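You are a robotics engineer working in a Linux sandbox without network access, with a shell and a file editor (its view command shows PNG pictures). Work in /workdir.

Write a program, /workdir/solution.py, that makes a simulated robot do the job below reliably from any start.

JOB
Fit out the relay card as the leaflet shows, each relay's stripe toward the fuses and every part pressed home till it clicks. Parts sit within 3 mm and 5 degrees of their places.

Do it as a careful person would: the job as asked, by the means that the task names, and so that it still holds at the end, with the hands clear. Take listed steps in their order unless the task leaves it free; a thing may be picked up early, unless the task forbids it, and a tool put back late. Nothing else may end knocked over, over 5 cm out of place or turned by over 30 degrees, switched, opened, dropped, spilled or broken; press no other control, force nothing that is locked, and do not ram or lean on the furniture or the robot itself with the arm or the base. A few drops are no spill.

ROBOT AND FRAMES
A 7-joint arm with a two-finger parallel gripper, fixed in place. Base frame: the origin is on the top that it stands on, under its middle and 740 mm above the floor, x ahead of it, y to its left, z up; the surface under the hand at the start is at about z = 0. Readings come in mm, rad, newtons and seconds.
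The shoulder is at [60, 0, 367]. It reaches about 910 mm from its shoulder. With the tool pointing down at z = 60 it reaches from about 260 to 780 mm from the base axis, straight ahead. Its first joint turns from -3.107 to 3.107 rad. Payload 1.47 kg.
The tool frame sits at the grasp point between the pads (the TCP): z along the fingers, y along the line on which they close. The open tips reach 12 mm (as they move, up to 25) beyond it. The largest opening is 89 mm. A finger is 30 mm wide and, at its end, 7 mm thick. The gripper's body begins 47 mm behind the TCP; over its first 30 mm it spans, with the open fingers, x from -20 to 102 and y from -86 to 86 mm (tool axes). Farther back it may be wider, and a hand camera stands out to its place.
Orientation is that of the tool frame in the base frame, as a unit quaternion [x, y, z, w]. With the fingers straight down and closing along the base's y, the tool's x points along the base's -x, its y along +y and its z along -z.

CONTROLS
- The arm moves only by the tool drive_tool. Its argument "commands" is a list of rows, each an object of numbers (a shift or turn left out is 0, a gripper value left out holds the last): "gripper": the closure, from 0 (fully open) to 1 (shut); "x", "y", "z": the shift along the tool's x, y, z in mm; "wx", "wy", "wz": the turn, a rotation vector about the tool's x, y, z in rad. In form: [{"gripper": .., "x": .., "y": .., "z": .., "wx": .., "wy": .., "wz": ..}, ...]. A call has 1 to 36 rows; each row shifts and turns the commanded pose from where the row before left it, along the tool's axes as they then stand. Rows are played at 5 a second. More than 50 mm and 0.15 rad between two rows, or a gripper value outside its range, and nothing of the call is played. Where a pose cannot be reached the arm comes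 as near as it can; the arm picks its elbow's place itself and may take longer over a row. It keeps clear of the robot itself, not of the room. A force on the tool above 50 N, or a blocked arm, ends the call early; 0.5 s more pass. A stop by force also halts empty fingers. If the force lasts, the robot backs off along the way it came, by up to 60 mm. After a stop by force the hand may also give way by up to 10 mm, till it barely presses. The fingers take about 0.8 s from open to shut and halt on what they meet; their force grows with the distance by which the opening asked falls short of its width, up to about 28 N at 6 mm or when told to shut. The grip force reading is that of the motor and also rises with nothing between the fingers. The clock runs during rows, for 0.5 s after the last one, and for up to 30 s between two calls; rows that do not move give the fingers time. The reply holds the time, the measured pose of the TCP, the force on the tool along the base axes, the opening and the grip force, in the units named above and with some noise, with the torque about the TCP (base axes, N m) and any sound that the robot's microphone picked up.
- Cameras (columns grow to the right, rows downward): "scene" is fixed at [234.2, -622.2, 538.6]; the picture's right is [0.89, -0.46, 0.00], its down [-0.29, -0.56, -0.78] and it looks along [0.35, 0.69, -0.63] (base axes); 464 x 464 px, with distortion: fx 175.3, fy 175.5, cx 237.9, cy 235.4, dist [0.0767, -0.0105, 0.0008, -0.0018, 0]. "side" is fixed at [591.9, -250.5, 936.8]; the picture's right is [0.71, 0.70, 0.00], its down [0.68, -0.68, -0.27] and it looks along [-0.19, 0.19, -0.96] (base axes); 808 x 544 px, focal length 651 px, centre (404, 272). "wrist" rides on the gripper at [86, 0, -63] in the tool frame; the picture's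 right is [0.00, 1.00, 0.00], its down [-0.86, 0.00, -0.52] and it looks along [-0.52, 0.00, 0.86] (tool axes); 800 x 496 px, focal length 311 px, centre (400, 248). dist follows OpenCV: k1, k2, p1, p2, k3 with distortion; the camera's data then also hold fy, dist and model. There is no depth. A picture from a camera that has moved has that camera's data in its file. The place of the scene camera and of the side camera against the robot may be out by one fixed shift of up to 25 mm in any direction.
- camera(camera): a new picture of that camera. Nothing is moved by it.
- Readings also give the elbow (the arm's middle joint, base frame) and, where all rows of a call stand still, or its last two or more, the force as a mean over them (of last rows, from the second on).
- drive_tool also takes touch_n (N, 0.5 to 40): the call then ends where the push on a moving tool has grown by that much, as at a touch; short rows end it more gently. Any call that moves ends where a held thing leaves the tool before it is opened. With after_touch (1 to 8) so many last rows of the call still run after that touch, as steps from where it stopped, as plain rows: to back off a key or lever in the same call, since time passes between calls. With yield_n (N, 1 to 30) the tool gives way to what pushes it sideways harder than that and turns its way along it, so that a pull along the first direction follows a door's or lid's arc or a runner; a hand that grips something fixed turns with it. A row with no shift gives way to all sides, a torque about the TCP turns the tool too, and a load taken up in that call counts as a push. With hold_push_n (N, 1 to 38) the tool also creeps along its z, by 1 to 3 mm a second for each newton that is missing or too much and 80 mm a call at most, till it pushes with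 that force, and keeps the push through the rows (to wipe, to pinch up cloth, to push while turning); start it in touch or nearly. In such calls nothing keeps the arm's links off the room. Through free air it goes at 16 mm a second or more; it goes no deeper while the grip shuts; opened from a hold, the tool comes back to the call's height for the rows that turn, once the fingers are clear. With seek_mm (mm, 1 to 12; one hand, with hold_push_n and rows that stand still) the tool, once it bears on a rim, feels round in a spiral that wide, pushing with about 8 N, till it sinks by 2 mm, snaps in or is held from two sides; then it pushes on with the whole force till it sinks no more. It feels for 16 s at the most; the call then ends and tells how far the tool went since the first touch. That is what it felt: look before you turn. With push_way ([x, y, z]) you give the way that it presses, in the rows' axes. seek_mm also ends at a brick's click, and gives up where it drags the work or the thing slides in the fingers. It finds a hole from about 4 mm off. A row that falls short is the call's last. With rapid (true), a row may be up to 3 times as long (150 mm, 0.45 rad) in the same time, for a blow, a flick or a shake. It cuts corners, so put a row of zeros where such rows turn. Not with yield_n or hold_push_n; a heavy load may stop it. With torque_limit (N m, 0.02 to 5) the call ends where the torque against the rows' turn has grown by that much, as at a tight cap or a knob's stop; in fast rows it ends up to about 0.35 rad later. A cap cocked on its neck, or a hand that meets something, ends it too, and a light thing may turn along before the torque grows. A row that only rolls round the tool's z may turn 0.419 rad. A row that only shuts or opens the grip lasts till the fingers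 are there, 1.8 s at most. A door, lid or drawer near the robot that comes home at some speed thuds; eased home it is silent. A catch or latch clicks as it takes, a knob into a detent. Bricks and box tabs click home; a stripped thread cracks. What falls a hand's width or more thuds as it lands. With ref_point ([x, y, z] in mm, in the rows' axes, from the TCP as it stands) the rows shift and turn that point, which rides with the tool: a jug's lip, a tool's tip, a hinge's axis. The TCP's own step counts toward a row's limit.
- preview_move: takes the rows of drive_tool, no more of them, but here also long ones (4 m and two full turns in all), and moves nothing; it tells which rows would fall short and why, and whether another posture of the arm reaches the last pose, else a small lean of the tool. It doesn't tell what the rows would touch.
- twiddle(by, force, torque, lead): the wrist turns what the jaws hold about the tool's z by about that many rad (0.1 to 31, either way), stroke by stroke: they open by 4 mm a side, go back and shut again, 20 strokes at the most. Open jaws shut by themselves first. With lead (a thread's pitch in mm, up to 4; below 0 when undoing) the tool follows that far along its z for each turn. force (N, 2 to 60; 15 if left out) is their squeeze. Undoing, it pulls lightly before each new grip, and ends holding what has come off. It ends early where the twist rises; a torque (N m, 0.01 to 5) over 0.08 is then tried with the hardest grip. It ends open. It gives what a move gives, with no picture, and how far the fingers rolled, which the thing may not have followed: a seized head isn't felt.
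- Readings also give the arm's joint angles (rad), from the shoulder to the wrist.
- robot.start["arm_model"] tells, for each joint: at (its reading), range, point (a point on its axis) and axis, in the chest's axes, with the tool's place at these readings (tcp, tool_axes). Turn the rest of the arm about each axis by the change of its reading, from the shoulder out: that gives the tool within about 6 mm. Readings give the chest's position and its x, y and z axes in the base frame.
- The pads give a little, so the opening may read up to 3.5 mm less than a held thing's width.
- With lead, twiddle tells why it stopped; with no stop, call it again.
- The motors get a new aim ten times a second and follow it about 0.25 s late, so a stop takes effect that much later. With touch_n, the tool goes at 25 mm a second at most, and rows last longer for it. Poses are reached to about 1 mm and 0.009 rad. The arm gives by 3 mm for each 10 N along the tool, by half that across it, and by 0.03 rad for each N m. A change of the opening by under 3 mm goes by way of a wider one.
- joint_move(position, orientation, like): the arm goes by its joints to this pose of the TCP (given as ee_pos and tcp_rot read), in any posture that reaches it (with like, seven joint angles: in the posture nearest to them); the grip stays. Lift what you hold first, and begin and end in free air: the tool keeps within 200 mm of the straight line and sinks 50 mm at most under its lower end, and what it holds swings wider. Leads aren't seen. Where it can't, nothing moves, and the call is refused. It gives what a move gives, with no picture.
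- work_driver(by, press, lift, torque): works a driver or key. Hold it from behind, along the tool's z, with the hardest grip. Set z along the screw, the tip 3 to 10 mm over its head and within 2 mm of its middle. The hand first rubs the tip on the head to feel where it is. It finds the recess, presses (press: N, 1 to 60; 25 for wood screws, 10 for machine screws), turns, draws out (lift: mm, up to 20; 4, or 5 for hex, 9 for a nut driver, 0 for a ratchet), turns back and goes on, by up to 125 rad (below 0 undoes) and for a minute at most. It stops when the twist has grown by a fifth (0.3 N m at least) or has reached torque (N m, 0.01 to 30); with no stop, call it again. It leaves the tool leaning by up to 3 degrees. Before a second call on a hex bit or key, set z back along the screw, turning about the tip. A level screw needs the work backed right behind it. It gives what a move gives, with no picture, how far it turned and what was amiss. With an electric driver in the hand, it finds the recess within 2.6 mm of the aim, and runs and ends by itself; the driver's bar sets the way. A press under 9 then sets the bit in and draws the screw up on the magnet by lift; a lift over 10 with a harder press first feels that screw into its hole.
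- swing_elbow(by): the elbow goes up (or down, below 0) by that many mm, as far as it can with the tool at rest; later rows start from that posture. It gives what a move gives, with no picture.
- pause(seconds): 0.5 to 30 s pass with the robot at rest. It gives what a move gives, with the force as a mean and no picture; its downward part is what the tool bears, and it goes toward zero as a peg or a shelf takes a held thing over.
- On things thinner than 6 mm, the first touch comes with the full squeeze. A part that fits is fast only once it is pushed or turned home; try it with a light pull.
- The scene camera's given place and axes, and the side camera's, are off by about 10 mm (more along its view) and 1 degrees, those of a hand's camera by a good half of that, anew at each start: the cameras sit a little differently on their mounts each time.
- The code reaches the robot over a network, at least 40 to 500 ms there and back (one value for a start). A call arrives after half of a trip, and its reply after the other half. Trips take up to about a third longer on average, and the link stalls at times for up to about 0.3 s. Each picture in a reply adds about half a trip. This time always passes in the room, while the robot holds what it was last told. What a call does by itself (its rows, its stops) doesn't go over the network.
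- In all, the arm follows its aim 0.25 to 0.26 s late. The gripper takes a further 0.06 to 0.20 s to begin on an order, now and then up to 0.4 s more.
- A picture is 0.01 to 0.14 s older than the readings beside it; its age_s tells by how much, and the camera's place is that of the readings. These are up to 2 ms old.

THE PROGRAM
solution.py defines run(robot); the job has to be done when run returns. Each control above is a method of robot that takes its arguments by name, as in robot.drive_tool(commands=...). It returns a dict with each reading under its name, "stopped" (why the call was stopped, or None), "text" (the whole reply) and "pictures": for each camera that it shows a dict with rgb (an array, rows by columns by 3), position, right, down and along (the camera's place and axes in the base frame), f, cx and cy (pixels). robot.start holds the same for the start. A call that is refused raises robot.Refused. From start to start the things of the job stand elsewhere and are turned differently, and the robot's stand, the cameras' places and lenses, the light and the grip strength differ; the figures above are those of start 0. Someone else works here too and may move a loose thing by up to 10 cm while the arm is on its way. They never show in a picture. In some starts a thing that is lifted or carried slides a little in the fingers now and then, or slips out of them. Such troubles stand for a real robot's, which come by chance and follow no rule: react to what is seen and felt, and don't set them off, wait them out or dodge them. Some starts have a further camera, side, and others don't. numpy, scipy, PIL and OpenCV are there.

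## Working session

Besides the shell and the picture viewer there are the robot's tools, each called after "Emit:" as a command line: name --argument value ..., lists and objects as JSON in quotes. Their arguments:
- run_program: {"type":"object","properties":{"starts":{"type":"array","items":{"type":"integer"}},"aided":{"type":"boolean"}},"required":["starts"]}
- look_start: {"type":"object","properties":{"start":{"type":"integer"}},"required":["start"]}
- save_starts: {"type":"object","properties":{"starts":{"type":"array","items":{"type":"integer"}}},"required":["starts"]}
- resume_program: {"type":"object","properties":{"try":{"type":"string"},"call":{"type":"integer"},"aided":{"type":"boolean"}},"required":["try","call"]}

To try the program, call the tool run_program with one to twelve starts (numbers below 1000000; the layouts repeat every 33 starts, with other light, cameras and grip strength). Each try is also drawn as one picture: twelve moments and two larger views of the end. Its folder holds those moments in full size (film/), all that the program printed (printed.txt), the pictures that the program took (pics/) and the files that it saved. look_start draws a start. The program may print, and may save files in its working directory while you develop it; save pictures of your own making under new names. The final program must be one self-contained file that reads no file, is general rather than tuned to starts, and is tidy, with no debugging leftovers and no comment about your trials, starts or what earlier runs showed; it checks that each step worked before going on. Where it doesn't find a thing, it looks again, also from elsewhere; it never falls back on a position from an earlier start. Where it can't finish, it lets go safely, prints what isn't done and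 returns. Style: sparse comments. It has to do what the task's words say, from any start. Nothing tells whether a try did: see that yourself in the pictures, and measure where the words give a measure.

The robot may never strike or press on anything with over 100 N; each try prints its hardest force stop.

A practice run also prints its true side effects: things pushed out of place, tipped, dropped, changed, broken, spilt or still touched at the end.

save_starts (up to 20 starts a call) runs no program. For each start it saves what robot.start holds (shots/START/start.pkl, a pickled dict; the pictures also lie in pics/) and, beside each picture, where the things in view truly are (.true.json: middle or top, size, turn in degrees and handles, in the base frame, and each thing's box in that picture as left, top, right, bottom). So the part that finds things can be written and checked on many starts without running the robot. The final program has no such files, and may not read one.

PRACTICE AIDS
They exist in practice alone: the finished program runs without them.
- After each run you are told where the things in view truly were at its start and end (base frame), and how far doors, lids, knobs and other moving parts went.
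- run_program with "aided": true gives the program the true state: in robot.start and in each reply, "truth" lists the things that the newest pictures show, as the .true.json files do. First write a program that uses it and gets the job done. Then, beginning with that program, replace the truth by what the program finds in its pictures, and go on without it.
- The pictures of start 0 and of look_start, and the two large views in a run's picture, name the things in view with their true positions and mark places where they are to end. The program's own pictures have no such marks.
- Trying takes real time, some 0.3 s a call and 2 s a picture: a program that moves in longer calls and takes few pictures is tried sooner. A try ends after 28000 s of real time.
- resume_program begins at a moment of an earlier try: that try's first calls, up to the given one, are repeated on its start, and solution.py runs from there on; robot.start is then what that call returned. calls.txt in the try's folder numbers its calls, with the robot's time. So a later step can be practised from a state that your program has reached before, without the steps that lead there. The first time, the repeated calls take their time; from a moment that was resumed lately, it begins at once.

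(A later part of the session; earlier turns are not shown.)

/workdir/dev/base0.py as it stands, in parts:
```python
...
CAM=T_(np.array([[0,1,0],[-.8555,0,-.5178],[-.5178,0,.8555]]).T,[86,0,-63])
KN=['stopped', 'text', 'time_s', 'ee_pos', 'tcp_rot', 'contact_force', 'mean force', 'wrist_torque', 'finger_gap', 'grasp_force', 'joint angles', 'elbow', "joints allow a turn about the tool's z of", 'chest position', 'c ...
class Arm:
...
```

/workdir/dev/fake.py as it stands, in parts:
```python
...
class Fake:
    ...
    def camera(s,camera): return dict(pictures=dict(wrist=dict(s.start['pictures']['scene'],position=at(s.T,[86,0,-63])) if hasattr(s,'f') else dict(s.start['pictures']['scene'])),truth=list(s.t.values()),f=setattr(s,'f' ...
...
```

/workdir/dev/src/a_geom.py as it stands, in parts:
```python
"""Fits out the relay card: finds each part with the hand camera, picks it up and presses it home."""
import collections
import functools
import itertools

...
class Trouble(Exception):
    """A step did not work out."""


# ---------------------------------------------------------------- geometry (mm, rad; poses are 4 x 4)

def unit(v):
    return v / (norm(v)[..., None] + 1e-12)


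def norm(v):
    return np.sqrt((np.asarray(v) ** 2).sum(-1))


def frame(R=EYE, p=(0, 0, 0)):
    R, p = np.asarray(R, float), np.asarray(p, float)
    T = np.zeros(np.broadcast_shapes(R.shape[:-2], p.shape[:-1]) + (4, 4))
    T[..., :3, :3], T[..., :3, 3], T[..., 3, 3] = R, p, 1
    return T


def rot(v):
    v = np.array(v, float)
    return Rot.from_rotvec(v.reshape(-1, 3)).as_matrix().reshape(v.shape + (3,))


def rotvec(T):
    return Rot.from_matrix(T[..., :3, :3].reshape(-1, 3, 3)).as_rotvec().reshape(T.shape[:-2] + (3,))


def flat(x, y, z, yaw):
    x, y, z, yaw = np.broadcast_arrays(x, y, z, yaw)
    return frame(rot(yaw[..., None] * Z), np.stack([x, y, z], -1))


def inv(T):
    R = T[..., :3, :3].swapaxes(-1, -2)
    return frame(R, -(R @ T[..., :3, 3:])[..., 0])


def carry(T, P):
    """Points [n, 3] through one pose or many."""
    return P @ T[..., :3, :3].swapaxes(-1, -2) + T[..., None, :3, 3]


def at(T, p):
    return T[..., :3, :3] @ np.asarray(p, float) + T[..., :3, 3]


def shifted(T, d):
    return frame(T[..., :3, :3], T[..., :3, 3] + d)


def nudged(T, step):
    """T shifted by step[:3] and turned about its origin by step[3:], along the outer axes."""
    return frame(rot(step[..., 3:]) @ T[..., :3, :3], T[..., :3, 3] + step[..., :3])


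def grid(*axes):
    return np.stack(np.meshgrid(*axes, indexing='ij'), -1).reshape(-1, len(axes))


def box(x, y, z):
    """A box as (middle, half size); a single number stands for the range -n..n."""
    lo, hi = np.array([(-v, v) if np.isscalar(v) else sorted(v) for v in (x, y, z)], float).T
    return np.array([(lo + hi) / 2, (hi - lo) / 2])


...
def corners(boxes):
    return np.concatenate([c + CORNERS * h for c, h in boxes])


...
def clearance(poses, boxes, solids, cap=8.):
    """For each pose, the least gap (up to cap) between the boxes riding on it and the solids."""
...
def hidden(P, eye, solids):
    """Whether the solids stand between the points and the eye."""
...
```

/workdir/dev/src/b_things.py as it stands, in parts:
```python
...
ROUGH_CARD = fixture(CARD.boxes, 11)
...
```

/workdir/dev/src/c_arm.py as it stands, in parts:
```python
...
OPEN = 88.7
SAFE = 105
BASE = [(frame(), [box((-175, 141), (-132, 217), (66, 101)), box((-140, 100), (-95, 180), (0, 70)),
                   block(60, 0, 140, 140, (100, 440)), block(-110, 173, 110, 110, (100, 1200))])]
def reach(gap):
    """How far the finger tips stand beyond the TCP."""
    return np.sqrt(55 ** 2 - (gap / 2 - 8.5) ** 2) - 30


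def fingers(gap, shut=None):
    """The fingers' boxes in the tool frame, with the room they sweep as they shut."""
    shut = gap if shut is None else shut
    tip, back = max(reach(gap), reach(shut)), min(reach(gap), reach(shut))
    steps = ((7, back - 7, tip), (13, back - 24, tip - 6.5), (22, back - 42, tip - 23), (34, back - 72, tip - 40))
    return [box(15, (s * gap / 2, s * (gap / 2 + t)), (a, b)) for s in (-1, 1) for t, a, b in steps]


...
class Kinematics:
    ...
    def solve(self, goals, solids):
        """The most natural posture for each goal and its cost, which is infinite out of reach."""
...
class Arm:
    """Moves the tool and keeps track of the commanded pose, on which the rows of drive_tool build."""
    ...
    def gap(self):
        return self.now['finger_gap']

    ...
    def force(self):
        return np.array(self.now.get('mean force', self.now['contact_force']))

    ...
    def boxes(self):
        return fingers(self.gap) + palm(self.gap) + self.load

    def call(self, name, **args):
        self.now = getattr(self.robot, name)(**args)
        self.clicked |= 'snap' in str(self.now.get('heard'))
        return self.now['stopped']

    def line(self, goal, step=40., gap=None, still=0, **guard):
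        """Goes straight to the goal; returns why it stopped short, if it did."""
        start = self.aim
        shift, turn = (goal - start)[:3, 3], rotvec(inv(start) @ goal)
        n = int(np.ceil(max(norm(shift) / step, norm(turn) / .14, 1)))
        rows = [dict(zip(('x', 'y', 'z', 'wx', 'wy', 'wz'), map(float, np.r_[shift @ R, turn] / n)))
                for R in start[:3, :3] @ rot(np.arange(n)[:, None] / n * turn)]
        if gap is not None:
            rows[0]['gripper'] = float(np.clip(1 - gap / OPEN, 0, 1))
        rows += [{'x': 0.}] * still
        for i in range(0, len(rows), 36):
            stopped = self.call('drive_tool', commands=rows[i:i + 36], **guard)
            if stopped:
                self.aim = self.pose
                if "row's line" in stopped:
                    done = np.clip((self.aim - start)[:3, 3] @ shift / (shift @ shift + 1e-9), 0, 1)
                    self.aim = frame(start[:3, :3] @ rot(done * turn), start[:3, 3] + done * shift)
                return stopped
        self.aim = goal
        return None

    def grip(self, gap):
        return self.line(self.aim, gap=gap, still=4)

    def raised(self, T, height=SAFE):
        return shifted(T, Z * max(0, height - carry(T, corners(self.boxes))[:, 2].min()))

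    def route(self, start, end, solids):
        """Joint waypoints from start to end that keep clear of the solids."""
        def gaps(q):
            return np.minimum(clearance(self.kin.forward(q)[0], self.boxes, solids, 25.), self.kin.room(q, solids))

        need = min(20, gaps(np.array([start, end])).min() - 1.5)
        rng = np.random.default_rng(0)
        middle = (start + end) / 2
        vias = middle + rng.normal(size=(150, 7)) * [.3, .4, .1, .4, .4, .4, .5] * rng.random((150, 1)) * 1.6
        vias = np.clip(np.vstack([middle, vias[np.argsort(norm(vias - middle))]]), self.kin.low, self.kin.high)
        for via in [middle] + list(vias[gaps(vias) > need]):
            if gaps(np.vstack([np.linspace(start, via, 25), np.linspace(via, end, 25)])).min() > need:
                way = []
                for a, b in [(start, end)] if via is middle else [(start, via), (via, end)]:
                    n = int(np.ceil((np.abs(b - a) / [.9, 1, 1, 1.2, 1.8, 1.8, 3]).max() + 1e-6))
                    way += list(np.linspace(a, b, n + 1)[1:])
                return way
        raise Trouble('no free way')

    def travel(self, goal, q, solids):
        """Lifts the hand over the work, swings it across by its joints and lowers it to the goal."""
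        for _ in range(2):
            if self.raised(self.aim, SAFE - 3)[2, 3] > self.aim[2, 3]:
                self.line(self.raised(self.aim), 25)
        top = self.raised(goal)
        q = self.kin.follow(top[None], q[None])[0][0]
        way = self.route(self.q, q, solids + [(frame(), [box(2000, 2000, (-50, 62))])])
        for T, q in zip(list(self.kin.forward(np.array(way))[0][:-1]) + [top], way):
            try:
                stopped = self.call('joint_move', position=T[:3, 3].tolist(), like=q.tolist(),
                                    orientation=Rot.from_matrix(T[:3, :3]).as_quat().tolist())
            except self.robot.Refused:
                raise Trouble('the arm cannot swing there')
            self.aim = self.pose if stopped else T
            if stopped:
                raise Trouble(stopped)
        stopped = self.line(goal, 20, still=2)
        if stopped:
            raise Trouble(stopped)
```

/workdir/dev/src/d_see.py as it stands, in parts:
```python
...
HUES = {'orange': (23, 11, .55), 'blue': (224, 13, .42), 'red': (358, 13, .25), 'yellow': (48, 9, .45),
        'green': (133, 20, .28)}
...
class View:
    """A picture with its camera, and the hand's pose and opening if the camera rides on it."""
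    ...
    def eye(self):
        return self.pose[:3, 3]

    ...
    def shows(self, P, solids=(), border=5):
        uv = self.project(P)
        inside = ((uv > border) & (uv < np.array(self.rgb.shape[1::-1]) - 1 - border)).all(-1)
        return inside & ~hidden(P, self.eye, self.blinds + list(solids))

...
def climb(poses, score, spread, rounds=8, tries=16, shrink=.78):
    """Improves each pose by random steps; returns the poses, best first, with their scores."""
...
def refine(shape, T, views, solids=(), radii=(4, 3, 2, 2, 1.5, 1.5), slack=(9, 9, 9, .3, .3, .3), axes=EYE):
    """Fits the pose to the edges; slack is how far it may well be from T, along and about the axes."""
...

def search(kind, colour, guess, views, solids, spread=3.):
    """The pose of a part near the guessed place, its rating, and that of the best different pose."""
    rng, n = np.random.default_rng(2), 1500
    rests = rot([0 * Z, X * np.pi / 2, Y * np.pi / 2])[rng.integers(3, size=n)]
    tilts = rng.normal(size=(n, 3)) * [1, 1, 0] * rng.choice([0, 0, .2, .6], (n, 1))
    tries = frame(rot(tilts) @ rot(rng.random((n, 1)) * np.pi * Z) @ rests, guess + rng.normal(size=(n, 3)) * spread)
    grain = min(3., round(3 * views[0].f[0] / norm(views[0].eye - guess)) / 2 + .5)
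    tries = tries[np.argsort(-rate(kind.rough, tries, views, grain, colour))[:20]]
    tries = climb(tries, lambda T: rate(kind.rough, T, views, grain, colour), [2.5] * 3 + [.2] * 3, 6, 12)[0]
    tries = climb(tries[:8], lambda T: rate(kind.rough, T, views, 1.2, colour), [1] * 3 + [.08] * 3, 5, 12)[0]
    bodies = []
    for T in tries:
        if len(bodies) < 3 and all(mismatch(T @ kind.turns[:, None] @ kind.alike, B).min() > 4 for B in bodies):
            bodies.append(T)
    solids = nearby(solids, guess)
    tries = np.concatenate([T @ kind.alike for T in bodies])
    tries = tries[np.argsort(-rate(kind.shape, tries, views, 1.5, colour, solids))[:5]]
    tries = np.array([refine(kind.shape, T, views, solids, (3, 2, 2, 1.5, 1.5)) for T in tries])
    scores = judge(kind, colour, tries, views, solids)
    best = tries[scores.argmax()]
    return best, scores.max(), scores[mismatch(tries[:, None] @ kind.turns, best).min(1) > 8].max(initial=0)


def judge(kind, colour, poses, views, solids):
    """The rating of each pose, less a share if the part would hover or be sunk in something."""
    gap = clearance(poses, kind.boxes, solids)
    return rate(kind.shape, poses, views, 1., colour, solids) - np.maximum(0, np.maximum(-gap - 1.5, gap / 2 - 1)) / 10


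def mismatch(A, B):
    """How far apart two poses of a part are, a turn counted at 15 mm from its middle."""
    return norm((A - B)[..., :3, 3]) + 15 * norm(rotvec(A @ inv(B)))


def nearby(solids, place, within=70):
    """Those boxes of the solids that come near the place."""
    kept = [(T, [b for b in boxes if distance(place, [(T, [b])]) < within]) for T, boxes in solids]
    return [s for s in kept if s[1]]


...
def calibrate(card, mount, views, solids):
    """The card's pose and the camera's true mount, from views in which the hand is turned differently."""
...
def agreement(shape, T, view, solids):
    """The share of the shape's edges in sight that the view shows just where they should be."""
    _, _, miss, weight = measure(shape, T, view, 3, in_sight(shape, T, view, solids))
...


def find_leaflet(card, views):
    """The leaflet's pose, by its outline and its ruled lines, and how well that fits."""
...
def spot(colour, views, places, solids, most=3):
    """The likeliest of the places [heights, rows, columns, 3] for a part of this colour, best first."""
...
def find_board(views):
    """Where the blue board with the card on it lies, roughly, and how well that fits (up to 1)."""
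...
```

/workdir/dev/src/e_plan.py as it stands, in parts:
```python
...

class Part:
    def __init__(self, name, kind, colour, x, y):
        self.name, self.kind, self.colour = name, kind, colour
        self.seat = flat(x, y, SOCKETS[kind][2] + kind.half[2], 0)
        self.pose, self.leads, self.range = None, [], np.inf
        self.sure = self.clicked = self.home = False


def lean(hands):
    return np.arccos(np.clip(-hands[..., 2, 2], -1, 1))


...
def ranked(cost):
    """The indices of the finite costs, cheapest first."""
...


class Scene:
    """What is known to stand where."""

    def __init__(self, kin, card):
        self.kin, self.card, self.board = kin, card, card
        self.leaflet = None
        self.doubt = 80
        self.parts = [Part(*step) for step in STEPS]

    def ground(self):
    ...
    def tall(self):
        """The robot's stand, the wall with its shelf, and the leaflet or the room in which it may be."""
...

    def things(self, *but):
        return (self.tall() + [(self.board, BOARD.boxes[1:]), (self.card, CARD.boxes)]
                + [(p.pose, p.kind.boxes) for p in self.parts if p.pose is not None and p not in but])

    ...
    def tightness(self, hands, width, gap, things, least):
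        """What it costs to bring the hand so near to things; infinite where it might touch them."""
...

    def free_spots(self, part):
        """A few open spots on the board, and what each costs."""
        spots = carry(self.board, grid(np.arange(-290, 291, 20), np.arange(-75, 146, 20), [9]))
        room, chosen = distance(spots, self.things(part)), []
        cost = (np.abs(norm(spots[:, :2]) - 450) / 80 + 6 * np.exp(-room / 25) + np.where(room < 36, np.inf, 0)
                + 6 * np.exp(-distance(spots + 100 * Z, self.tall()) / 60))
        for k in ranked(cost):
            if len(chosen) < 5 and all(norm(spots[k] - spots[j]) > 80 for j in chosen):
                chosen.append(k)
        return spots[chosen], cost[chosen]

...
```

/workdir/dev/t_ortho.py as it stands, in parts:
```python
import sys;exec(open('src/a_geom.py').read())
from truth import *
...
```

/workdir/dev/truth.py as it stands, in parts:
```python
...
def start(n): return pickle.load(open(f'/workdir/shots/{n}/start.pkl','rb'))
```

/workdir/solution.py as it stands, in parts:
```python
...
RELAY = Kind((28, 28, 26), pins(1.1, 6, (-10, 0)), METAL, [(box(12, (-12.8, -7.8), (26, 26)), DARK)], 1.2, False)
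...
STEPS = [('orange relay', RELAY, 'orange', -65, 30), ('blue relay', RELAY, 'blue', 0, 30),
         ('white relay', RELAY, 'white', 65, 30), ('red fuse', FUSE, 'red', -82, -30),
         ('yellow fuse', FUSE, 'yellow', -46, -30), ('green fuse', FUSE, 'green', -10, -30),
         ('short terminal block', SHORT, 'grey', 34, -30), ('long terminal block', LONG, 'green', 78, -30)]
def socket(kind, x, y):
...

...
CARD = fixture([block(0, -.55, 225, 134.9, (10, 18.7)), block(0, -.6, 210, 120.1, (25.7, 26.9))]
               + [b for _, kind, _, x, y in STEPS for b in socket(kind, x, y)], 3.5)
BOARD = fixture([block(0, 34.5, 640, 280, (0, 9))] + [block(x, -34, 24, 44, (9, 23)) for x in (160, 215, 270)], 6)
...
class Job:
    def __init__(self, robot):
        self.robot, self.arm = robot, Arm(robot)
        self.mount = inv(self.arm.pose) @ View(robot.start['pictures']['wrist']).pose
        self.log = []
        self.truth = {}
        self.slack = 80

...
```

```bash
cd /workdir/dev; cat > src/f_job.py <<'E'


# ---------------------------------------------------------------- the job

class Lookout:
    """Keeps the scene up to date with the hand camera."""

    def __init__(self, robot, arm):
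        self.robot, self.arm = robot, arm
        self.listed = self.mount = inv(arm.pose) @ View(robot.start['pictures']['wrist']).pose
        self.scene = self.white = None
        self.rng = np.random.default_rng(3)

    def snap(self):
        reply = self.robot.camera(camera='wrist')
        self.arm.listen(reply)
        view = View(reply['pictures']['wrist'], self.white)
        view.hand = frame((view.pose @ inv(self.listed))[:3, :3], self.arm.pose[:3, 3])
        view.pose, view.blinds = view.hand @ self.mount, [(view.hand, fingers(self.arm.gap))]
        return view

    def look(self, target, span, earlier=(), slant=.5, roll=0):
        """A view of the target from about this far and this slant, unlike the earlier ones."""
        tilt, side, heading, far = grid([.15, .4, .6, .85], (np.arange(12) + self.rng.random()) * np.pi / 6,
                                        (np.arange(8) + self.rng.random()) * np.pi / 4, [1, 1.35, 1.9]).T
        along = -np.stack([np.sin(tilt) * np.cos(side), np.sin(tilt) * np.sin(side), np.cos(tilt)], 1)
        right = unit(np.cross(rot(heading[:, None] * Z)[:, :, 0], along))
        eyes = frame(np.stack([right, np.cross(along, right), along], -1), target - span * far[:, None] * along)
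        hands, solids = eyes @ inv(self.mount), self.scene.solids() + [(frame(), [box(2000, 2000, (0, 48))])]
        cost = 4 * (tilt - slant) ** 2 + 1.5 * (1 + hands[:, 2, 2]) + 4 * (far - 1)
        for v in earlier:
            apart = norm(along - unit(target - v.eye))
            cost += 3 * np.exp(-(apart / .6) ** 2) + 6 * np.exp(-(apart / .3) ** 2)
            cost += roll * np.exp(-norm(rotvec(eyes @ inv(v.pose))) ** 2)
        cost += 8 * hidden(target - 25 * along, eyes[:, :3, 3], self.scene.things())
        cost[(lean(hands) > 1.15) | (clearance(hands, self.arm.boxes, solids, 20.) < 20)] = np.inf
        order = ranked(cost)
        for batch in np.split(order, range(160, len(order), 160)) if len(order) else ():
            q, effort = self.arm.kin.solve(hands[batch], solids)
            for k in ranked(cost[batch] + effort + (.05 if roll else .3) * norm(q - self.arm.q))[:3]:
                with contextlib.suppress(Unreachable):
                    self.arm.travel(hands[batch[k]], q[k], solids)
                    return self.snap()
        raise Trouble('there is nowhere to look from')

    def looks(self, target, span, count, **how):
        if self.arm.gap < 80:
            self.arm.rise()
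            self.arm.grip(OPEN)
        views = []
        for _ in range(count):
            views.append(self.look(target, span, views, **how))
        return views

    def glances(self):
        """Views in which the board may show: those of the start, then some from the raised hand."""
        yield View(self.robot.start['pictures']['scene'])
        if 'side' in self.robot.start['pictures']:
            yield View(self.robot.start['pictures']['side'])
        hands = flat(0, 0, 0, [0, -.7, .7, -1.4, 1.4]) @ frame(rot(np.pi * Y), (340, 0, 380)) @ flat(0, 0, 0, np.pi / 2)
        for hand, q, cost in zip(hands, *self.arm.kin.solve(hands, BASE)):
            if np.isfinite(cost):
                self.arm.travel(hand, q, BASE)
                yield self.snap()

    def orient(self):
        """Finds the board, then measures the card and, on it, how the hand camera sits."""
        for glance in self.glances():
            board, fit = find_board([glance])
            if fit > .35:
                self.scene = Scene(self.arm.kin, board)
                overview, = self.looks(at(board, 20 * Z), 440, 1, slant=.15)
                board, fit = find_board([overview])
            if fit > .35:
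                self.white, self.scene = overview.white, Scene(self.arm.kin, board, 15)
                views = self.looks(at(board, 30 * Z), 230, 5, roll=3)
                card, mount = calibrate(board, self.mount, views, BASE)
                if sorted(agreement(CARD, card, v, BASE) for v in views)[1] > .5:
                    self.mount, self.scene = mount, Scene(self.arm.kin, card, 10)
                    return
        raise Trouble('the card is not to be found')

    def follow_card(self, views, *but, slack=3.):
        """Updates the card's place, as it may slide; tells whether the views agree with it."""
        scene, solids = self.scene, self.scene.things(*but, card=False)
        card = refine(CARD, scene.card, views, solids, (4, 3, 2, 1.5, 1.5), (slack, slack, 1e-3, 1e-5, 1e-5, slack / 100))
        found = np.mean([agreement(CARD, card, v, solids) for v in views]) > .4
        if found:
            scene.move_card(card)
        return found

    def seek_card(self):
        scene = self.scene
        views = self.looks(at(scene.card, 30 * Z), 300, 2)
        steps = grid(*[np.arange(-120, 121, 6)] * 2, [0], [0], [0], np.arange(-.6, .61, .05))
        tries = nudged(scene.card, steps)
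        tries = tries[np.argsort(-np.concatenate([rate(ROUGH_CARD, part, views[:1], 4.) for part in np.array_split(tries, 20)]))[:20]]
        scene.move_card(climb(tries, lambda T: rate(CARD, T, views, 1.5), [3, 3, 0, 0, 0, .03])[0][0])
        if not self.follow_card(views):
            raise Trouble('the card is not to be found')

    def survey(self):
        """Looks over the whole work place for the loose parts."""
        scene, views = self.scene, []
        for x in -260, 0, 260:
            aside = self.rng.normal(size=3) * [50, 60, 0] * (scene.leaflet is not None)
            views += self.looks(at(scene.board, (x, 0, 15)) + aside, 370, 2, slant=.25)
        if scene.leaflet is None:
            leaflet, fit = find_leaflet(scene.board, views)
            scene.leaflet = leaflet if fit > .1 else None
        for part in scene.loose():
            if part.pose is not None and judge(part.kind, part.colour, part.pose[None], nearest(views, part.pose[:3, 3]),
                                               scene.solids(part))[0] < .4:
                part.pose = None
        self.hunt(views)

    def hunt(self, views):
        """Finds in the views the likeliest places of the parts that are missing."""
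        scene = self.scene
        places = grid([6, 16, 28, 40, 52], np.arange(-560, 561, 4), np.arange(-340, 361, 4))[:, [1, 2, 0]]
        places = carry(scene.board, places).reshape(5, 281, -1, 3)
        for colours in ['orange'], ['blue'], ['red'], ['yellow'], ['green'], ['white', 'grey']:
            missing, fits = [p for p in scene.loose() if p.pose is None and p.colour in colours], []
            if not missing:
                continue
            covers = scene.things(card=False) + [(scene.card, CARD.boxes[:2])] * (not any(p.fell for p in missing))
            for place in spot(colours[0], views, places, covers, len(missing) + 1 + (colours[0] not in HUES)):
                for part in missing if nearest(views, place) else ():
                    pose, score, _ = search(part.kind, part.colour, place, nearest(views, place), scene.solids(), 4)
                    fits.append((score - sum(.3 for p in part.blanks if norm(p - pose[:3, 3]) < 15), part, pose))
            for score, part, pose in sorted(fits, key=lambda fit: -fit[0]):
                taken = any(p.pose is not None and norm((p.pose - pose)[:3, 3]) < 16 for p in scene.parts)
                if part.pose is None and score > .3 and not taken:
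                    part.pose = pose

    def identify(self, part, views):
        """Fits the part afresh around where it is thought to be, or gives that place up."""
        place, solids = part.pose[:3, 3], self.scene.solids(part)
        pose, score, second = search(part.kind, part.colour, place, views, solids, known=part.pose)
        part.pose, part.sure = (pose if score > .5 else None), score - second > .15
        if part.pose is None:
            part.blanks.append(place)

    def locate(self, part):
        """Measures the part and its neighbours from close by."""
        for _ in range(7):
            if part.pose is None:
                self.survey()
            if part.pose is not None:
                place = part.pose[:3, 3]
                views = self.looks(place, 185, 3)
                if norm(place - self.scene.card[:3, 3]) < 130:
                    self.follow_card(views, part)
                near = [p for p in self.scene.loose() if p.pose is not None and norm(p.pose[:3, 3] - place) < 90]
                for p in sorted(near, key=lambda p: p is not part):
                    self.identify(p, views)
                found = part.pose is not None
                if any(p.pose is None for p in near):
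                    self.hunt(views)
                if found:
                    return views
        raise Trouble('it is not to be found')

    def still_there(self, part):
        view, solids = self.snap(), self.scene.solids(part)
        pose = refine(part.kind.shape, part.pose, [view], solids, slack=(3, 3, .1, .01, .01, .2))
        return mismatch(pose, part.pose) < 3 and rate(part.kind.shape, pose[None], [view], 1., part.colour, solids)[0] > .35

    def in_hand(self, part, grip, view):
        """The grip as the view shows it, or None if the part isn't held like that at all."""
        shape, solids = part.kind.shape, []
        steps = grid(np.arange(-12, 13, 2), [0], np.arange(-12, 13, 2), [0], np.arange(-.6, .61, .1), [0])
        tries = view.hand @ nudged(grip, steps)
        tries = tries[np.argsort(-rate(shape, tries, [view], 2.5, part.colour))[:40]]
        tries = tries[np.argsort(-rate(shape, tries, [view], 2., part.colour, solids))[:4]]
        fits = [refine(shape, view.hand @ grip, [view], solids, (3, 2, 2, 1.5), (.3, .2, .3, .005, .03, .005), view.hand[:3, :3])]
        fits += [refine(shape, T, [view], solids, slack=(2, .2, 2, .005, .2, .005), axes=view.hand[:3, :3]) for T in tries]
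        scores = rate(shape, np.array(fits), [view], 1., part.colour, solids) + .08 * (np.arange(len(fits)) == 0)
        return inv(view.hand) @ fits[scores.argmax()] if scores.max() > .35 else None

    def inspect(self, part, count=2):
        """Looks whether the part sits right down in its socket, the right way round."""
        scene, kind = self.scene, part.kind
        views = self.looks((scene.card @ part.seat)[:3, 3], 185, count)
        if not self.follow_card(views):
            self.seek_card()
        solids = nearby(scene.solids(part), (scene.card @ part.seat)[:3, 3])
        tries = scene.card @ part.seat @ flat(0, 0, *grid([0, 2, 4, 7, 10], [0] if kind is not RELAY else np.arange(4) * np.pi / 2).T)
        pose = refine(kind.shape, tries[rate(kind.shape, tries, views, 1.5, part.colour, solids).argmax()], views, solids)
        part.pose = pose
        return scene.misfit(part) < 2.5 and rate(kind.shape, pose[None], views, 1., part.colour, solids)[0] > .4


class Job:
    def __init__(self, robot):
        self.arm = Arm(robot)
        self.eye = Lookout(robot, self.arm)
        self.held = self.grip = self.width = None

    @property
    def scene(self):
        return self.eye.scene

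    def hold(self, part, grip):
        self.held, self.grip, self.arm.load = part, grip, []
        if part:
            P = carry(grip, corners(part.kind.boxes))
            self.arm.load = [box(*zip(P.min(0), P.max(0)))]

    def pick(self, part, plan):
        arm, hand = self.arm, part.pose @ inv(plan.grip)
        arm.grip(plan.gap)
        arm.travel(shifted(hand, 50 * plan.way), plan.q, self.scene.solids())
        if not self.eye.still_there(part):
            raise Trouble('it has moved')
        for height, step in (28, 5), (4, 4), (0, 2):
            stopped = arm.line(shifted(hand, height * plan.way), step, still=1, touch_n=4)
            if stopped:
                if norm((arm.pose - hand)[:3, 3]) > 3:
                    arm.line(shifted(arm.aim, 30 * plan.way))
                    raise Trouble('something is in the way')
                arm.line(shifted(arm.aim, 1.5 * plan.way))
                break
            arm.settle(shifted(hand, height * plan.way), .5 if height < 5 else 1.)
        slip = (inv(arm.pose) @ part.pose - plan.grip)[:3, 3] * [1, 0, 1]
        arm.grip(0)
        if not 5 < arm.gap < plan.width + 2.5:
            arm.grip(plan.gap)
            arm.line(shifted(arm.aim, 50 * plan.way))
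            raise Trouble('the grip missed it')
        self.hold(part, shifted(plan.grip, slip))
        self.width, part.pose, part.blanks = plan.width, None, []
        arm.must(shifted(arm.aim, 50 * plan.way), 5, touch_n=12)

    def let_go(self, gap):
        """Takes the push off, opens the fingers and lifts them clear."""
        arm, part = self.arm, self.held
        if arm.force[2] > 3:
            arm.line(shifted(arm.aim, Z * (arm.pose - arm.aim)[2, 3]), still=1)
        part.pose = arm.pose @ self.grip
        self.hold(None, None)
        arm.grip(gap)
        arm.line(shifted(arm.aim, 45 * unit(Z - arm.aim[2, 1] * arm.aim[:3, 1])), 10)

    def set_down(self):
        arm = self.arm
        for pose, q in itertools.islice(self.scene.places(self.held, self.grip, self.width), 4):
            hand = pose @ inv(self.grip)
            with contextlib.suppress(Unreachable):
                arm.travel(shifted(hand, 30 * Z), q, self.scene.solids())
                break
        else:
            hand = shifted(arm.aim, -Z * carry(arm.aim, corners(arm.boxes))[:, 2].min())
        if not arm.line(shifted(hand, 3 * Z), 4, touch_n=3):
            arm.line(shifted(hand, -12 * Z), 1, touch_n=2.5)
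        self.let_go(arm.gap + 12)

    def insert(self, part):
        arm, scene, legs = self.arm, self.scene, part.kind.legs
        seat, q = scene.seating(part, self.grip, self.width)

        def hand(height):
            return shifted(scene.card @ seat @ inv(self.grip), height * Z)

        def check(slack):
            view = self.eye.snap()
            grip = self.eye.in_hand(part, self.grip, view)
            if grip is None:
                raise Trouble('it sits badly in the fingers')
            self.hold(part, grip)
            view.blinds.append((view.hand @ grip, part.kind.boxes))
            return self.eye.follow_card([view], slack=slack)

        arm.travel(arm.raised(hand(0)), q, scene.solids())
        if not check(3.):
            raise Trouble('the card has moved')
        for attempt in range(4):
            if np.isinf(scene.tightness(hand(0)[None], self.width, self.width + 9, scene.things(), .5)[0]):
                raise Trouble('it has slid too far in the fingers')
            arm.must(hand(legs + 14), 15, still=2)
            check(.3)
            arm.must(hand(legs + 4), 4, still=1, touch_n=8)
            for dx, dy in PECKS[:1 + 8 * (attempt > 0)]:
                aside = scene.card[:3, :3] @ [dx, dy, 0]
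                arm.line(shifted(hand(legs + 2), aside), still=1)
                arm.settle(shifted(hand(legs + 2), aside), .4)
                arm.clicked = False
                arm.line(shifted(hand(-2), aside), 1, touch_n=9)
                if arm.clicked or (arm.pose - hand(0))[2, 3] < legs - 2.2:
                    return self.drive_home(part, hand(0)[2, 3])
        raise Trouble('it will not go in')

    def drive_home(self, part, level):
        arm = self.arm
        for force in 18, 26:
            arm.line(shifted(arm.aim, Z * (level - force / 3 - 1 - arm.aim[2, 3])), 1, touch_n=max(3, force - arm.force[2]))
            if arm.clicked:
                break
        part.clicked = arm.clicked
        self.let_go(self.width + 9)

    def press(self, part):
        """Pushes a part that stands in its socket home with the shut fingers."""
        arm, scene = self.arm, self.scene
        heading, tilt = grid(np.arange(8) * np.pi / 4, [0, -.3, .3]).T
        hands = (scene.card @ part.seat @ flat(0, 0, part.kind.half[2], heading) @ frame(rot((np.pi + tilt)[:, None] * Y))
                 @ frame(p=-np.c_[15 * np.sign(tilt), 0 * tilt, 0 * tilt + reach(0)]))
        q, effort = arm.kin.solve(hands, scene.solids())
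        for k in ranked(effort + 10 * np.abs(tilt) + scene.tightness(hands, 0, 0, scene.things(part), 2))[:1]:
            arm.grip(0)
            arm.travel(shifted(hands[k], 25 * Z), q[k], scene.solids())
            arm.settle(shifted(hands[k], 25 * Z), .6)
            arm.clicked = False
            arm.line(shifted(hands[k], -13 * Z), 1.2, touch_n=32)
            arm.line(shifted(hands[k], 30 * Z), 15)
            part.clicked |= arm.clicked
            part.presses += 1

    def attempt(self, part):
        """One round of looking and acting; tells whether the part is now home."""
        scene = self.scene
        self.eye.locate(part)
        if scene.plugged(part):
            self.press(part)
        else:
            direct = scene.plan(part, True) if part.sure or part.kind is not RELAY else None
            plan = direct
            if direct is None or direct.cost > 7.5 + 2 * part.moves:
                plan = scene.plan(part, False) or direct or scene.plan(part, False, rough=True)
            if plan is None:
                raise Trouble('there is no way to grip it')
            self.pick(part, plan)
            if plan is not direct:
                part.moves += 1
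                self.set_down()
                return False
            self.insert(part)
        return self.eye.inspect(part) and (part.clicked or part.presses > 1)

    def recover(self):
        """Puts down what is in the hand, or notes where it may have fallen."""
        if self.held and self.arm.gap > 4:
            self.arm.rise()
            self.set_down()
        elif self.held:
            self.held.pose, self.held.fell = frame(p=[*(self.arm.pose @ self.grip)[:2, 3], 25]), True
            self.hold(None, None)
        self.arm.rise()

    def fit(self, part):
        trouble = 'it does not stay in its socket'
        for _ in range(12):
            try:
                self.recover()
                if self.attempt(part):
                    part.home, part.pose = True, self.scene.card @ part.seat
                    return
            except Trouble as why:
                trouble = why
                print(f'{part.name}: {why}')
        raise Trouble(f'{part.name}: {trouble}')

    def work(self):
        self.eye.orient()
        self.eye.survey()
        for part in self.scene.parts:
            self.fit(part)


def run(robot):
    job = Job(robot)
    try:
        job.work()
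    except Trouble as why:
        print(f'Stopped: {why}.')
    with contextlib.suppress(Trouble):
        job.recover()
    left = [p.name for p in job.scene.parts if not p.home] if job.scene else [step[0] for step in STEPS]
    print('Not fitted: ' + ', '.join(left) if left else 'All parts are fitted.')
E
python3 - <<'E'
s=open('src/a_geom.py').read()
s=s.replace("import collections\n","import collections\nimport contextlib\n").replace('''    """A step did not work out."""
''','''    """A step did not work out."""


class Unreachable(Trouble):
    """The arm has no way to a pose."""
''')
open('src/a_geom.py','w').write(s)

s=open('src/c_arm.py').read()
s=s.replace("raise Trouble('no free way')","raise Unreachable('there is no free way')").replace("raise Trouble('the arm cannot swing there')","raise Unreachable('the arm cannot swing there') from None")
s=s.replace('''    def call(self, name, **args):
        self.now = getattr(self.robot, name)(**args)
        self.clicked |= 'snap' in str(self.now.get('heard'))
''','''    def listen(self, reply):
        self.clicked |= any(sound in str(reply.get('heard')) for sound in ('snap', 'click'))

    def call(self, name, **args):
        self.now = getattr(self.robot, name)(**args)
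        self.listen(self.now)
''')
s=s.replace('''    def grip(self, gap):''','''    def must(self, goal, step=40., **how):
        stopped = self.line(goal, step, **how)
        if stopped:
            raise Trouble(stopped)

    def settle(self, goal, within):
        """Takes out what the finger tips still miss of the goal."""
        for _ in range(4):
            if norm(at(self.pose, 30 * Z) - at(goal, 30 * Z)) > within:
                self.aim = self.pose
                self.must(goal, still=1)

    def grip(self, gap):''')
s=s.replace('''    def route(''','''    def rise(self):
        for _ in range(2):
            if self.raised(self.aim, SAFE - 3)[2, 3] > self.aim[2, 3]:
                self.line(self.raised(self.aim), 25)

    def route(''')
s=s.replace('''        for _ in range(2):
            if self.raised(self.aim, SAFE - 3)[2, 3] > self.aim[2, 3]:
                self.line(self.raised(self.aim), 25)
        top =''','''        self.rise()
        top =''')
s=s.replace('''        stopped = self.line(goal, 20, still=2)
        if stopped:
            raise Trouble(stopped)
''','''        self.must(goal, 20, still=2)
''')
open('src/c_arm.py','w').write(s)

s=open('src/d_see.py').read()
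s=s.replace("def search(kind, colour, guess, views, solids, spread=3.):","def search(kind, colour, guess, views, solids, spread=3., known=None):")
s=s.replace('''    solids = nearby(solids, guess)
    tries = np.concatenate([T @ kind.alike for T in bodies])
''','''    solids = nearby(solids, guess)
    tries = np.concatenate([T @ kind.alike for T in bodies] + [known[None]] * (known is not None) if known is not None else [T @ kind.alike for T in bodies])
''').replace("[T @ kind.alike for T in bodies] + [known[None]] * (known is not None) if known is not None else [T @ kind.alike for T in bodies])","[T @ kind.alike for T in bodies] + ([] if known is None else [known[None]]))")
s=s.replace('''    gap = clearance(poses, kind.boxes, solids)
''','''    gap = clearance(poses, kind.boxes, solids)
    plugged = (poses[:, 2, 2] > .98) & (poses[:, 2, 3] > 42)
    gap = np.where(plugged, np.maximum(gap, clearance(poses, kind.boxes[:1], solids, 0.)), gap)
''')
s=s.replace('''def nearby(''','''def nearest(views, place):
    return sorted((v for v in views if v.shows(place[None], BASE, 20)[0]), key=lambda v: norm(v.eye - place))[:3]


def nearby(''')
open('src/d_see.py','w').write(s)

s=open('src/e_plan.py').read()
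s=s.replace('''        self.pose, self.leads, self.range = None, [], np.inf
        self.sure = self.clicked = self.home = False
''','''        self.pose, self.blanks = None, []
        self.sure = self.fell = self.clicked = self.home = False
        self.moves = self.presses = 0
''')
s=s.replace('''    def __init__(self, kin, card):
        self.kin, self.card, self.board = kin, card, card
        self.leaflet = None
        self.doubt = 80
        self.parts = [Part(*step) for step in STEPS]
''','''    def __init__(self, kin, card, doubt=80):
        self.kin, self.card, self.board, self.doubt = kin, card, card, doubt
        self.leaflet = None
        self.parts = [Part(*step) for step in STEPS]

    def loose(self):
        return [p for p in self.parts if not p.home]

    def move_card(self, card):
        self.card = card
        for p in self.parts:
            if p.home:
                p.pose = card @ p.seat

    def misfit(self, part):
        return mismatch(part.pose @ part.kind.turns, self.card @ part.seat).min()

    def plugged(self, part):
        """Whether the part stands with its legs in its socket."""
        local = inv(self.card @ part.seat) @ part.pose @ part.kind.turns
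        return (norm(at(local, -part.kind.half * Z)[0, :2]) < 2.5 and local[0, 2, 3] < part.kind.legs - 2
                and norm(rotvec(local)).min() < .2)
''')
s=s.replace('''    def things(self, *but):
        return (self.tall() + [(self.board, BOARD.boxes[1:]), (self.card, CARD.boxes)]
''','''    def things(self, *but, card=True):
        return (self.tall() + [(self.board, BOARD.boxes[1:])] + [(self.card, CARD.boxes)] * card
''')
s=s.replace('''    def free_spots(''','''    def seating(self, part, grip, width):
        """The way round in which the held part goes in best, and the arm's posture for it."""
        seats = part.seat @ part.kind.turns
        hands = self.card @ seats @ inv(grip)
        q, effort = self.kin.solve(hands, self.solids())
        for k in ranked(.6 * effort + self.tightness(hands, width, width + 9, self.things(), 1))[:1]:
            return seats[k], q[k]
        raise Trouble('it cannot go in as it is held')

    def free_spots(''')
s=s.replace('''

class Part:''','''PECKS = [(0, 0), (1.8, 0), (-1.8, 0), (0, 1.8), (0, -1.8), (3.4, 0), (-3.4, 0), (0, 3.4), (0, -3.4)]


class Part:''')
open('src/e_plan.py','w').write(s)
E
cat > x_debug.py <<'E'


import pickle, time, traceback
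LOG, TXT, DEPTH, T0 = [], open('trace.txt', 'w', buffering=1), [0], time.time()
np.set_printoptions(precision=1, suppress=True, linewidth=250)
def note(*a): print(' ' * DEPTH[0], *a, file=TXT)
def brief(x):
    if isinstance(x, Part): return x.name
    if isinstance(x, Plan): return 'Plan c%.1f w%d g%d tilt%.0f at%s way%s' % (x.cost, x.width, x.gap, np.degrees(lean(x.grip)), x.grip[:3, 3], x.way)
    if isinstance(x, np.ndarray) and x.shape == (4, 4): return 'T%s r%s' % (x[:3, 3], np.degrees(rotvec(x)))
    if isinstance(x, View): return 'V%d' % x.n
    if isinstance(x, Kind): return ''
    if isinstance(x, (list, tuple)): return '[' + ' '.join(brief(y) for y in x) + ']' if len(x) < 7 and not (len(x) and isinstance(x[0], tuple)) else '..'
    if isinstance(x, (float, np.floating)): return '%.2f' % x
    return str(x)[:40] if not isinstance(x, (Job, Lookout, Scene, Arm)) else ''
def pack(x):
    if isinstance(x, Part): return ('part', x.name)
    if isinstance(x, View): return ('view', x.n)
    if isinstance(x, (list, tuple)): return [pack(y) for y in x]
    return x if isinstance(x, (np.ndarray, float, int, str, bool, np.generic)) else None
JOB = []
def state():
    s = JOB[0].scene if JOB else None
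    return s and dict(card=s.card, board=s.board, leaflet=s.leaflet, parts={p.name: (p.pose, p.home) for p in s.parts}, mount=JOB[0].eye.mount, white=JOB[0].eye.white)
def trace(owner, name, enter=True):
    f = owner[name] if isinstance(owner, dict) else getattr(owner, name)
    def g(*a, **k):
        t = time.time(); head = name + ' ' + ' '.join(brief(x) for x in a)
        rec = dict(f=name, args=pack(a), state=state()); LOG.append(rec)
        if enter: note(head)
        DEPTH[0] += 1
        try:
            r = f(*a, **k)
        except Exception as e:
            note('!!', name, repr(e)); raise
        finally:
            DEPTH[0] -= 1
        rec['out'] = pack(r)
        if r is not None or not enter: note('=' + name if enter else head, '->', brief(r), '%.0fs' % (time.time() - t))
        return r
    owner.__setitem__(name, g) if isinstance(owner, dict) else setattr(owner, name, g)
for n in 'pick let_go set_down insert drive_home press attempt'.split(): trace(Job, n)
for n in 'orient survey hunt locate inspect still_there seek_card'.split(): trace(Lookout, n)
for n in 'follow_card in_hand'.split(): trace(Lookout, n, False)
for n in 'plan misfit'.split(): trace(Scene, n, False)
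for n in 'search find_board find_leaflet agreement'.split(): trace(globals(), n, False)
_rate = rate
def rate(shape, poses, views, sigma, *a):
    r = _rate(shape, poses, views, sigma, *a)
    if sigma == 1. and sys._getframe(1).f_code.co_name != 'judge': note('rate', ' '.join('%.2f' % x for x in r))
    return r
import sys
_snap, VIEWS = Lookout.snap, []
def snap(self):
    v = _snap(self); v.n = len(VIEWS); VIEWS.append(dict(hand=v.hand, gap=self.arm.gap, picture=LAST[0], call=N[0])); note('snap V%d call %d' % (v.n, N[0])); return v
Lookout.snap = snap
View.n = -1
LAST, N = [None], [0]
class Spy:
    def __init__(s, r): s.r, s.start, s.Refused = r, r.start, r.Refused
    def __getattr__(s, name):
        def f(**k):
            try: r = getattr(s.r, name)(**k)
            except s.Refused as e: note('REFUSED', name, e); raise
            N[0] += 1
            if name == 'camera':
                LAST[0] = dict(r['pictures']['wrist']); LAST[0]['rgb'] = cv2.imencode('.png', LAST[0]['rgb'])[1]; LAST[0]['truth'] = r.get('truth')
                if r.get('heard'): note('HEARD', r['heard'])
            else:
                LOG.append(dict(f=name, args=k, out={a: b for a, b in r.items() if a not in ('text', 'truth', 'pictures')}, n=N[0]))
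                if r['stopped'] or r.get('heard') or r['ee_pos'][2] < 100 or 'touch_n' in k:
                    note('#%d' % N[0], name[:5], 'n%d' % len(k.get('commands', [])), k.get('touch_n', ''), np.array(r['ee_pos']), 'F', np.array(r['contact_force']), 'g', r['finger_gap'], r['grasp_force'], (r['stopped'] or '')[:70], r.get('heard') or '')
            return r
        return f
_run, _init = run, Job.__init__
def init(self, robot): _init(self, robot); JOB.append(self)
Job.__init__ = init
def run(robot):
    try:
        _run(Spy(robot))
    except Exception:
        traceback.print_exc(file=TXT); print(traceback.format_exc()[-700:])
    finally:
        pickle.dump(dict(log=LOG, views=VIEWS, start=robot.start, end=state()), open('log.pkl', 'wb'))
        print('calls', N[0], 'views', len(VIEWS), 'real %.0f cpu %.0f' % (time.time() - T0, time.process_time()), 'sim', JOB[0].arm.now['time_s'])
E
cat > build.sh <<'E'
cd /workdir/dev; cat src/[a-f]_*.py $@ > ../solution.py; python3 -c "compile(open('/workdir/solution.py').read(),'s','exec')"; wc -l ../solution.py
E
sh build.sh x_debug.py; python3 -m pyflakes ../solution.py 2>&1 | head
```

```text
1485 ../solution.py
python3.13: No module named pyflakes
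```

Emit:
run_program --starts '[0,2]' --aided true

```text
start 0: the program ran to its end; ended at 1390 s after 706 calls; force stops 0; side effects: none; picture: runs/013_start0/film.png
truly, at the start (base frame, mm): orange relay middle [484.0, 74.0, 27.0], turned -175.0 degrees; blue relay middle [439.0, 111.0, 27.0], turned 144.0 degrees; white relay middle [270.0, 50.0, 27.0], turned -31.0 degrees; red fuse middle [573.0, -3.0, 14.0], turned -162.0 degrees; yellow fuse middle [652.0, -62.0, 14.0], turned -25.0 degrees; green fuse middle [555.0, -291.0, 14.0], turned 10.0 degrees; short terminal block middle [680.0, -220.0, 22.0], turned -175.0 degrees; long terminal block middle [515.0, -239.0, 22.0], turned -173.0 degrees; relay card middle [428.0, -39.0, 25.0], turned -45.0 degrees; relay kit board middle [453.0, -14.0, 12.0], turned -45.0 degrees
truly, at the end (base frame, mm): orange relay middle [404.0, 29.0, 49.0], turned -45.0 degrees; blue relay middle [450.0, -17.0, 49.0], turned -45.0 degrees; white relay middle [418.0, 96.0, 25.0], turned 31.0 degrees; red fuse middle [574.0, -3.0, 14.0], turned -165.0 degrees; yellow fuse middle [652.0, -62.0, 14.0], turned 105.0 degrees; green fuse middle [555.0, -291.0, 14.0], turned 10.0 degrees; short terminal block middle [680.0, -220.0, 22.0], turned -175.0 degrees; long terminal block middle [515.0, -239.0, 22.0], turned -173.0 degrees; relay card middle [428.0, -39.0, 25.0], turned -45.0 degrees; relay kit board middle [453.0, -14.0, 12.0], turned -45.0 degrees; relay card leaflet middle [640.0, 173.0, 133.0], turned -45.0 degrees
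orange relay: it has moved
white relay: the arm cannot swing there
white relay: the arm cannot swing there
white relay: the arm cannot swing there
white relay: the arm cannot swing there
white relay: the arm cannot swing there
white relay: the arm cannot swing there
white relay: the arm cannot swing there
white relay: the arm cannot swing there
white relay: the arm cannot swing there
white relay: the arm cannot swing there
white relay: the arm cannot swing there
white relay: the arm cannot swing there
Stopped: white relay: the arm cannot swing there.
Not fitted: white relay, red fuse, yellow fuse, green fuse, short terminal block, long terminal block
calls 646 views 84 real 1836 cpu 437 sim 1389.8

start 2: the program ran to its end; ended at 2322 s after 1270 calls; force stops 0; side effects: none; picture: runs/013_start2/film.png
truly, at the start (base frame, mm): orange relay middle [342.0, 91.0, 27.0], turned -99.0 degrees; blue relay middle [294.0, 30.0, 27.0], turned 96.0 degrees; white relay middle [188.0, 214.0, 18.0], turned -76.0 degrees; red fuse middle [594.0, -6.0, 14.0], turned 59.0 degrees; yellow fuse middle [574.0, -353.0, 9.0], turned 34.0 degrees; green fuse middle [565.0, -47.0, 14.0], turned -128.0 degrees; short terminal block middle [716.0, -80.0, 22.0], turned 90.0 degrees; long terminal block middle [691.0, -290.0, 22.0], turned -14.0 degrees; relay card middle [463.0, -74.0, 25.0], turned -45.0 degrees
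truly, at the end (base frame, mm): orange relay middle [440.0, -6.0, 49.0], turned -45.0 degrees; blue relay middle [486.0, -52.0, 49.0], turned -45.0 degrees; white relay middle [531.0, -98.0, 50.0], turned -45.0 degrees; red fuse middle [385.0, -37.0, 46.0], turned 135.0 degrees; yellow fuse middle [479.0, 90.0, 14.0], turned -55.0 degrees; green fuse middle [565.0, -47.0, 14.0], turned -130.0 degrees; short terminal block middle [716.0, -80.0, 22.0], turned 90.0 degrees; long terminal block middle [691.0, -290.0, 22.0], turned -14.0 degrees; relay kit board middle [488.0, -49.0, 12.0], turned -45.0 degrees; relay card middle [463.0, -74.0, 25.0], turned -45.0 degrees; relay card leaflet middle [675.0, 138.0, 133.0], turned -45.0 degrees
blue relay: the arm cannot swing there
blue relay: the arm cannot swing there
blue relay: the arm cannot swing there
blue relay: the arm cannot swing there
blue relay: the arm cannot swing there
blue relay: the arm cannot swing there
blue relay: it sits badly in the fingers
white relay: the arm cannot swing there
white relay: the arm cannot swing there
white relay: the arm cannot swing there
yellow fuse: stopped in row 6: the held thing left the tool; the commanded pose is now the measured one
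yellow fuse: the held thing left the tool; the commanded pose is now the measured one
yellow fuse: the arm cannot swing there
yellow fuse: the arm cannot swing there
yellow fuse: the arm cannot swing there
yellow fuse: the arm cannot swing there
yellow fuse: the arm cannot swing there
yellow fuse: the arm cannot swing there
yellow fuse: the arm cannot swing there
yellow fuse: the arm cannot swing there
yellow fuse: the arm cannot swing there
Stopped: yellow fuse: the arm cannot swing there.
Not fitted: yellow fuse, green fuse, short terminal block, long terminal block
calls 1216 views 161 real 2866 cpu 626 sim 2322.4
```

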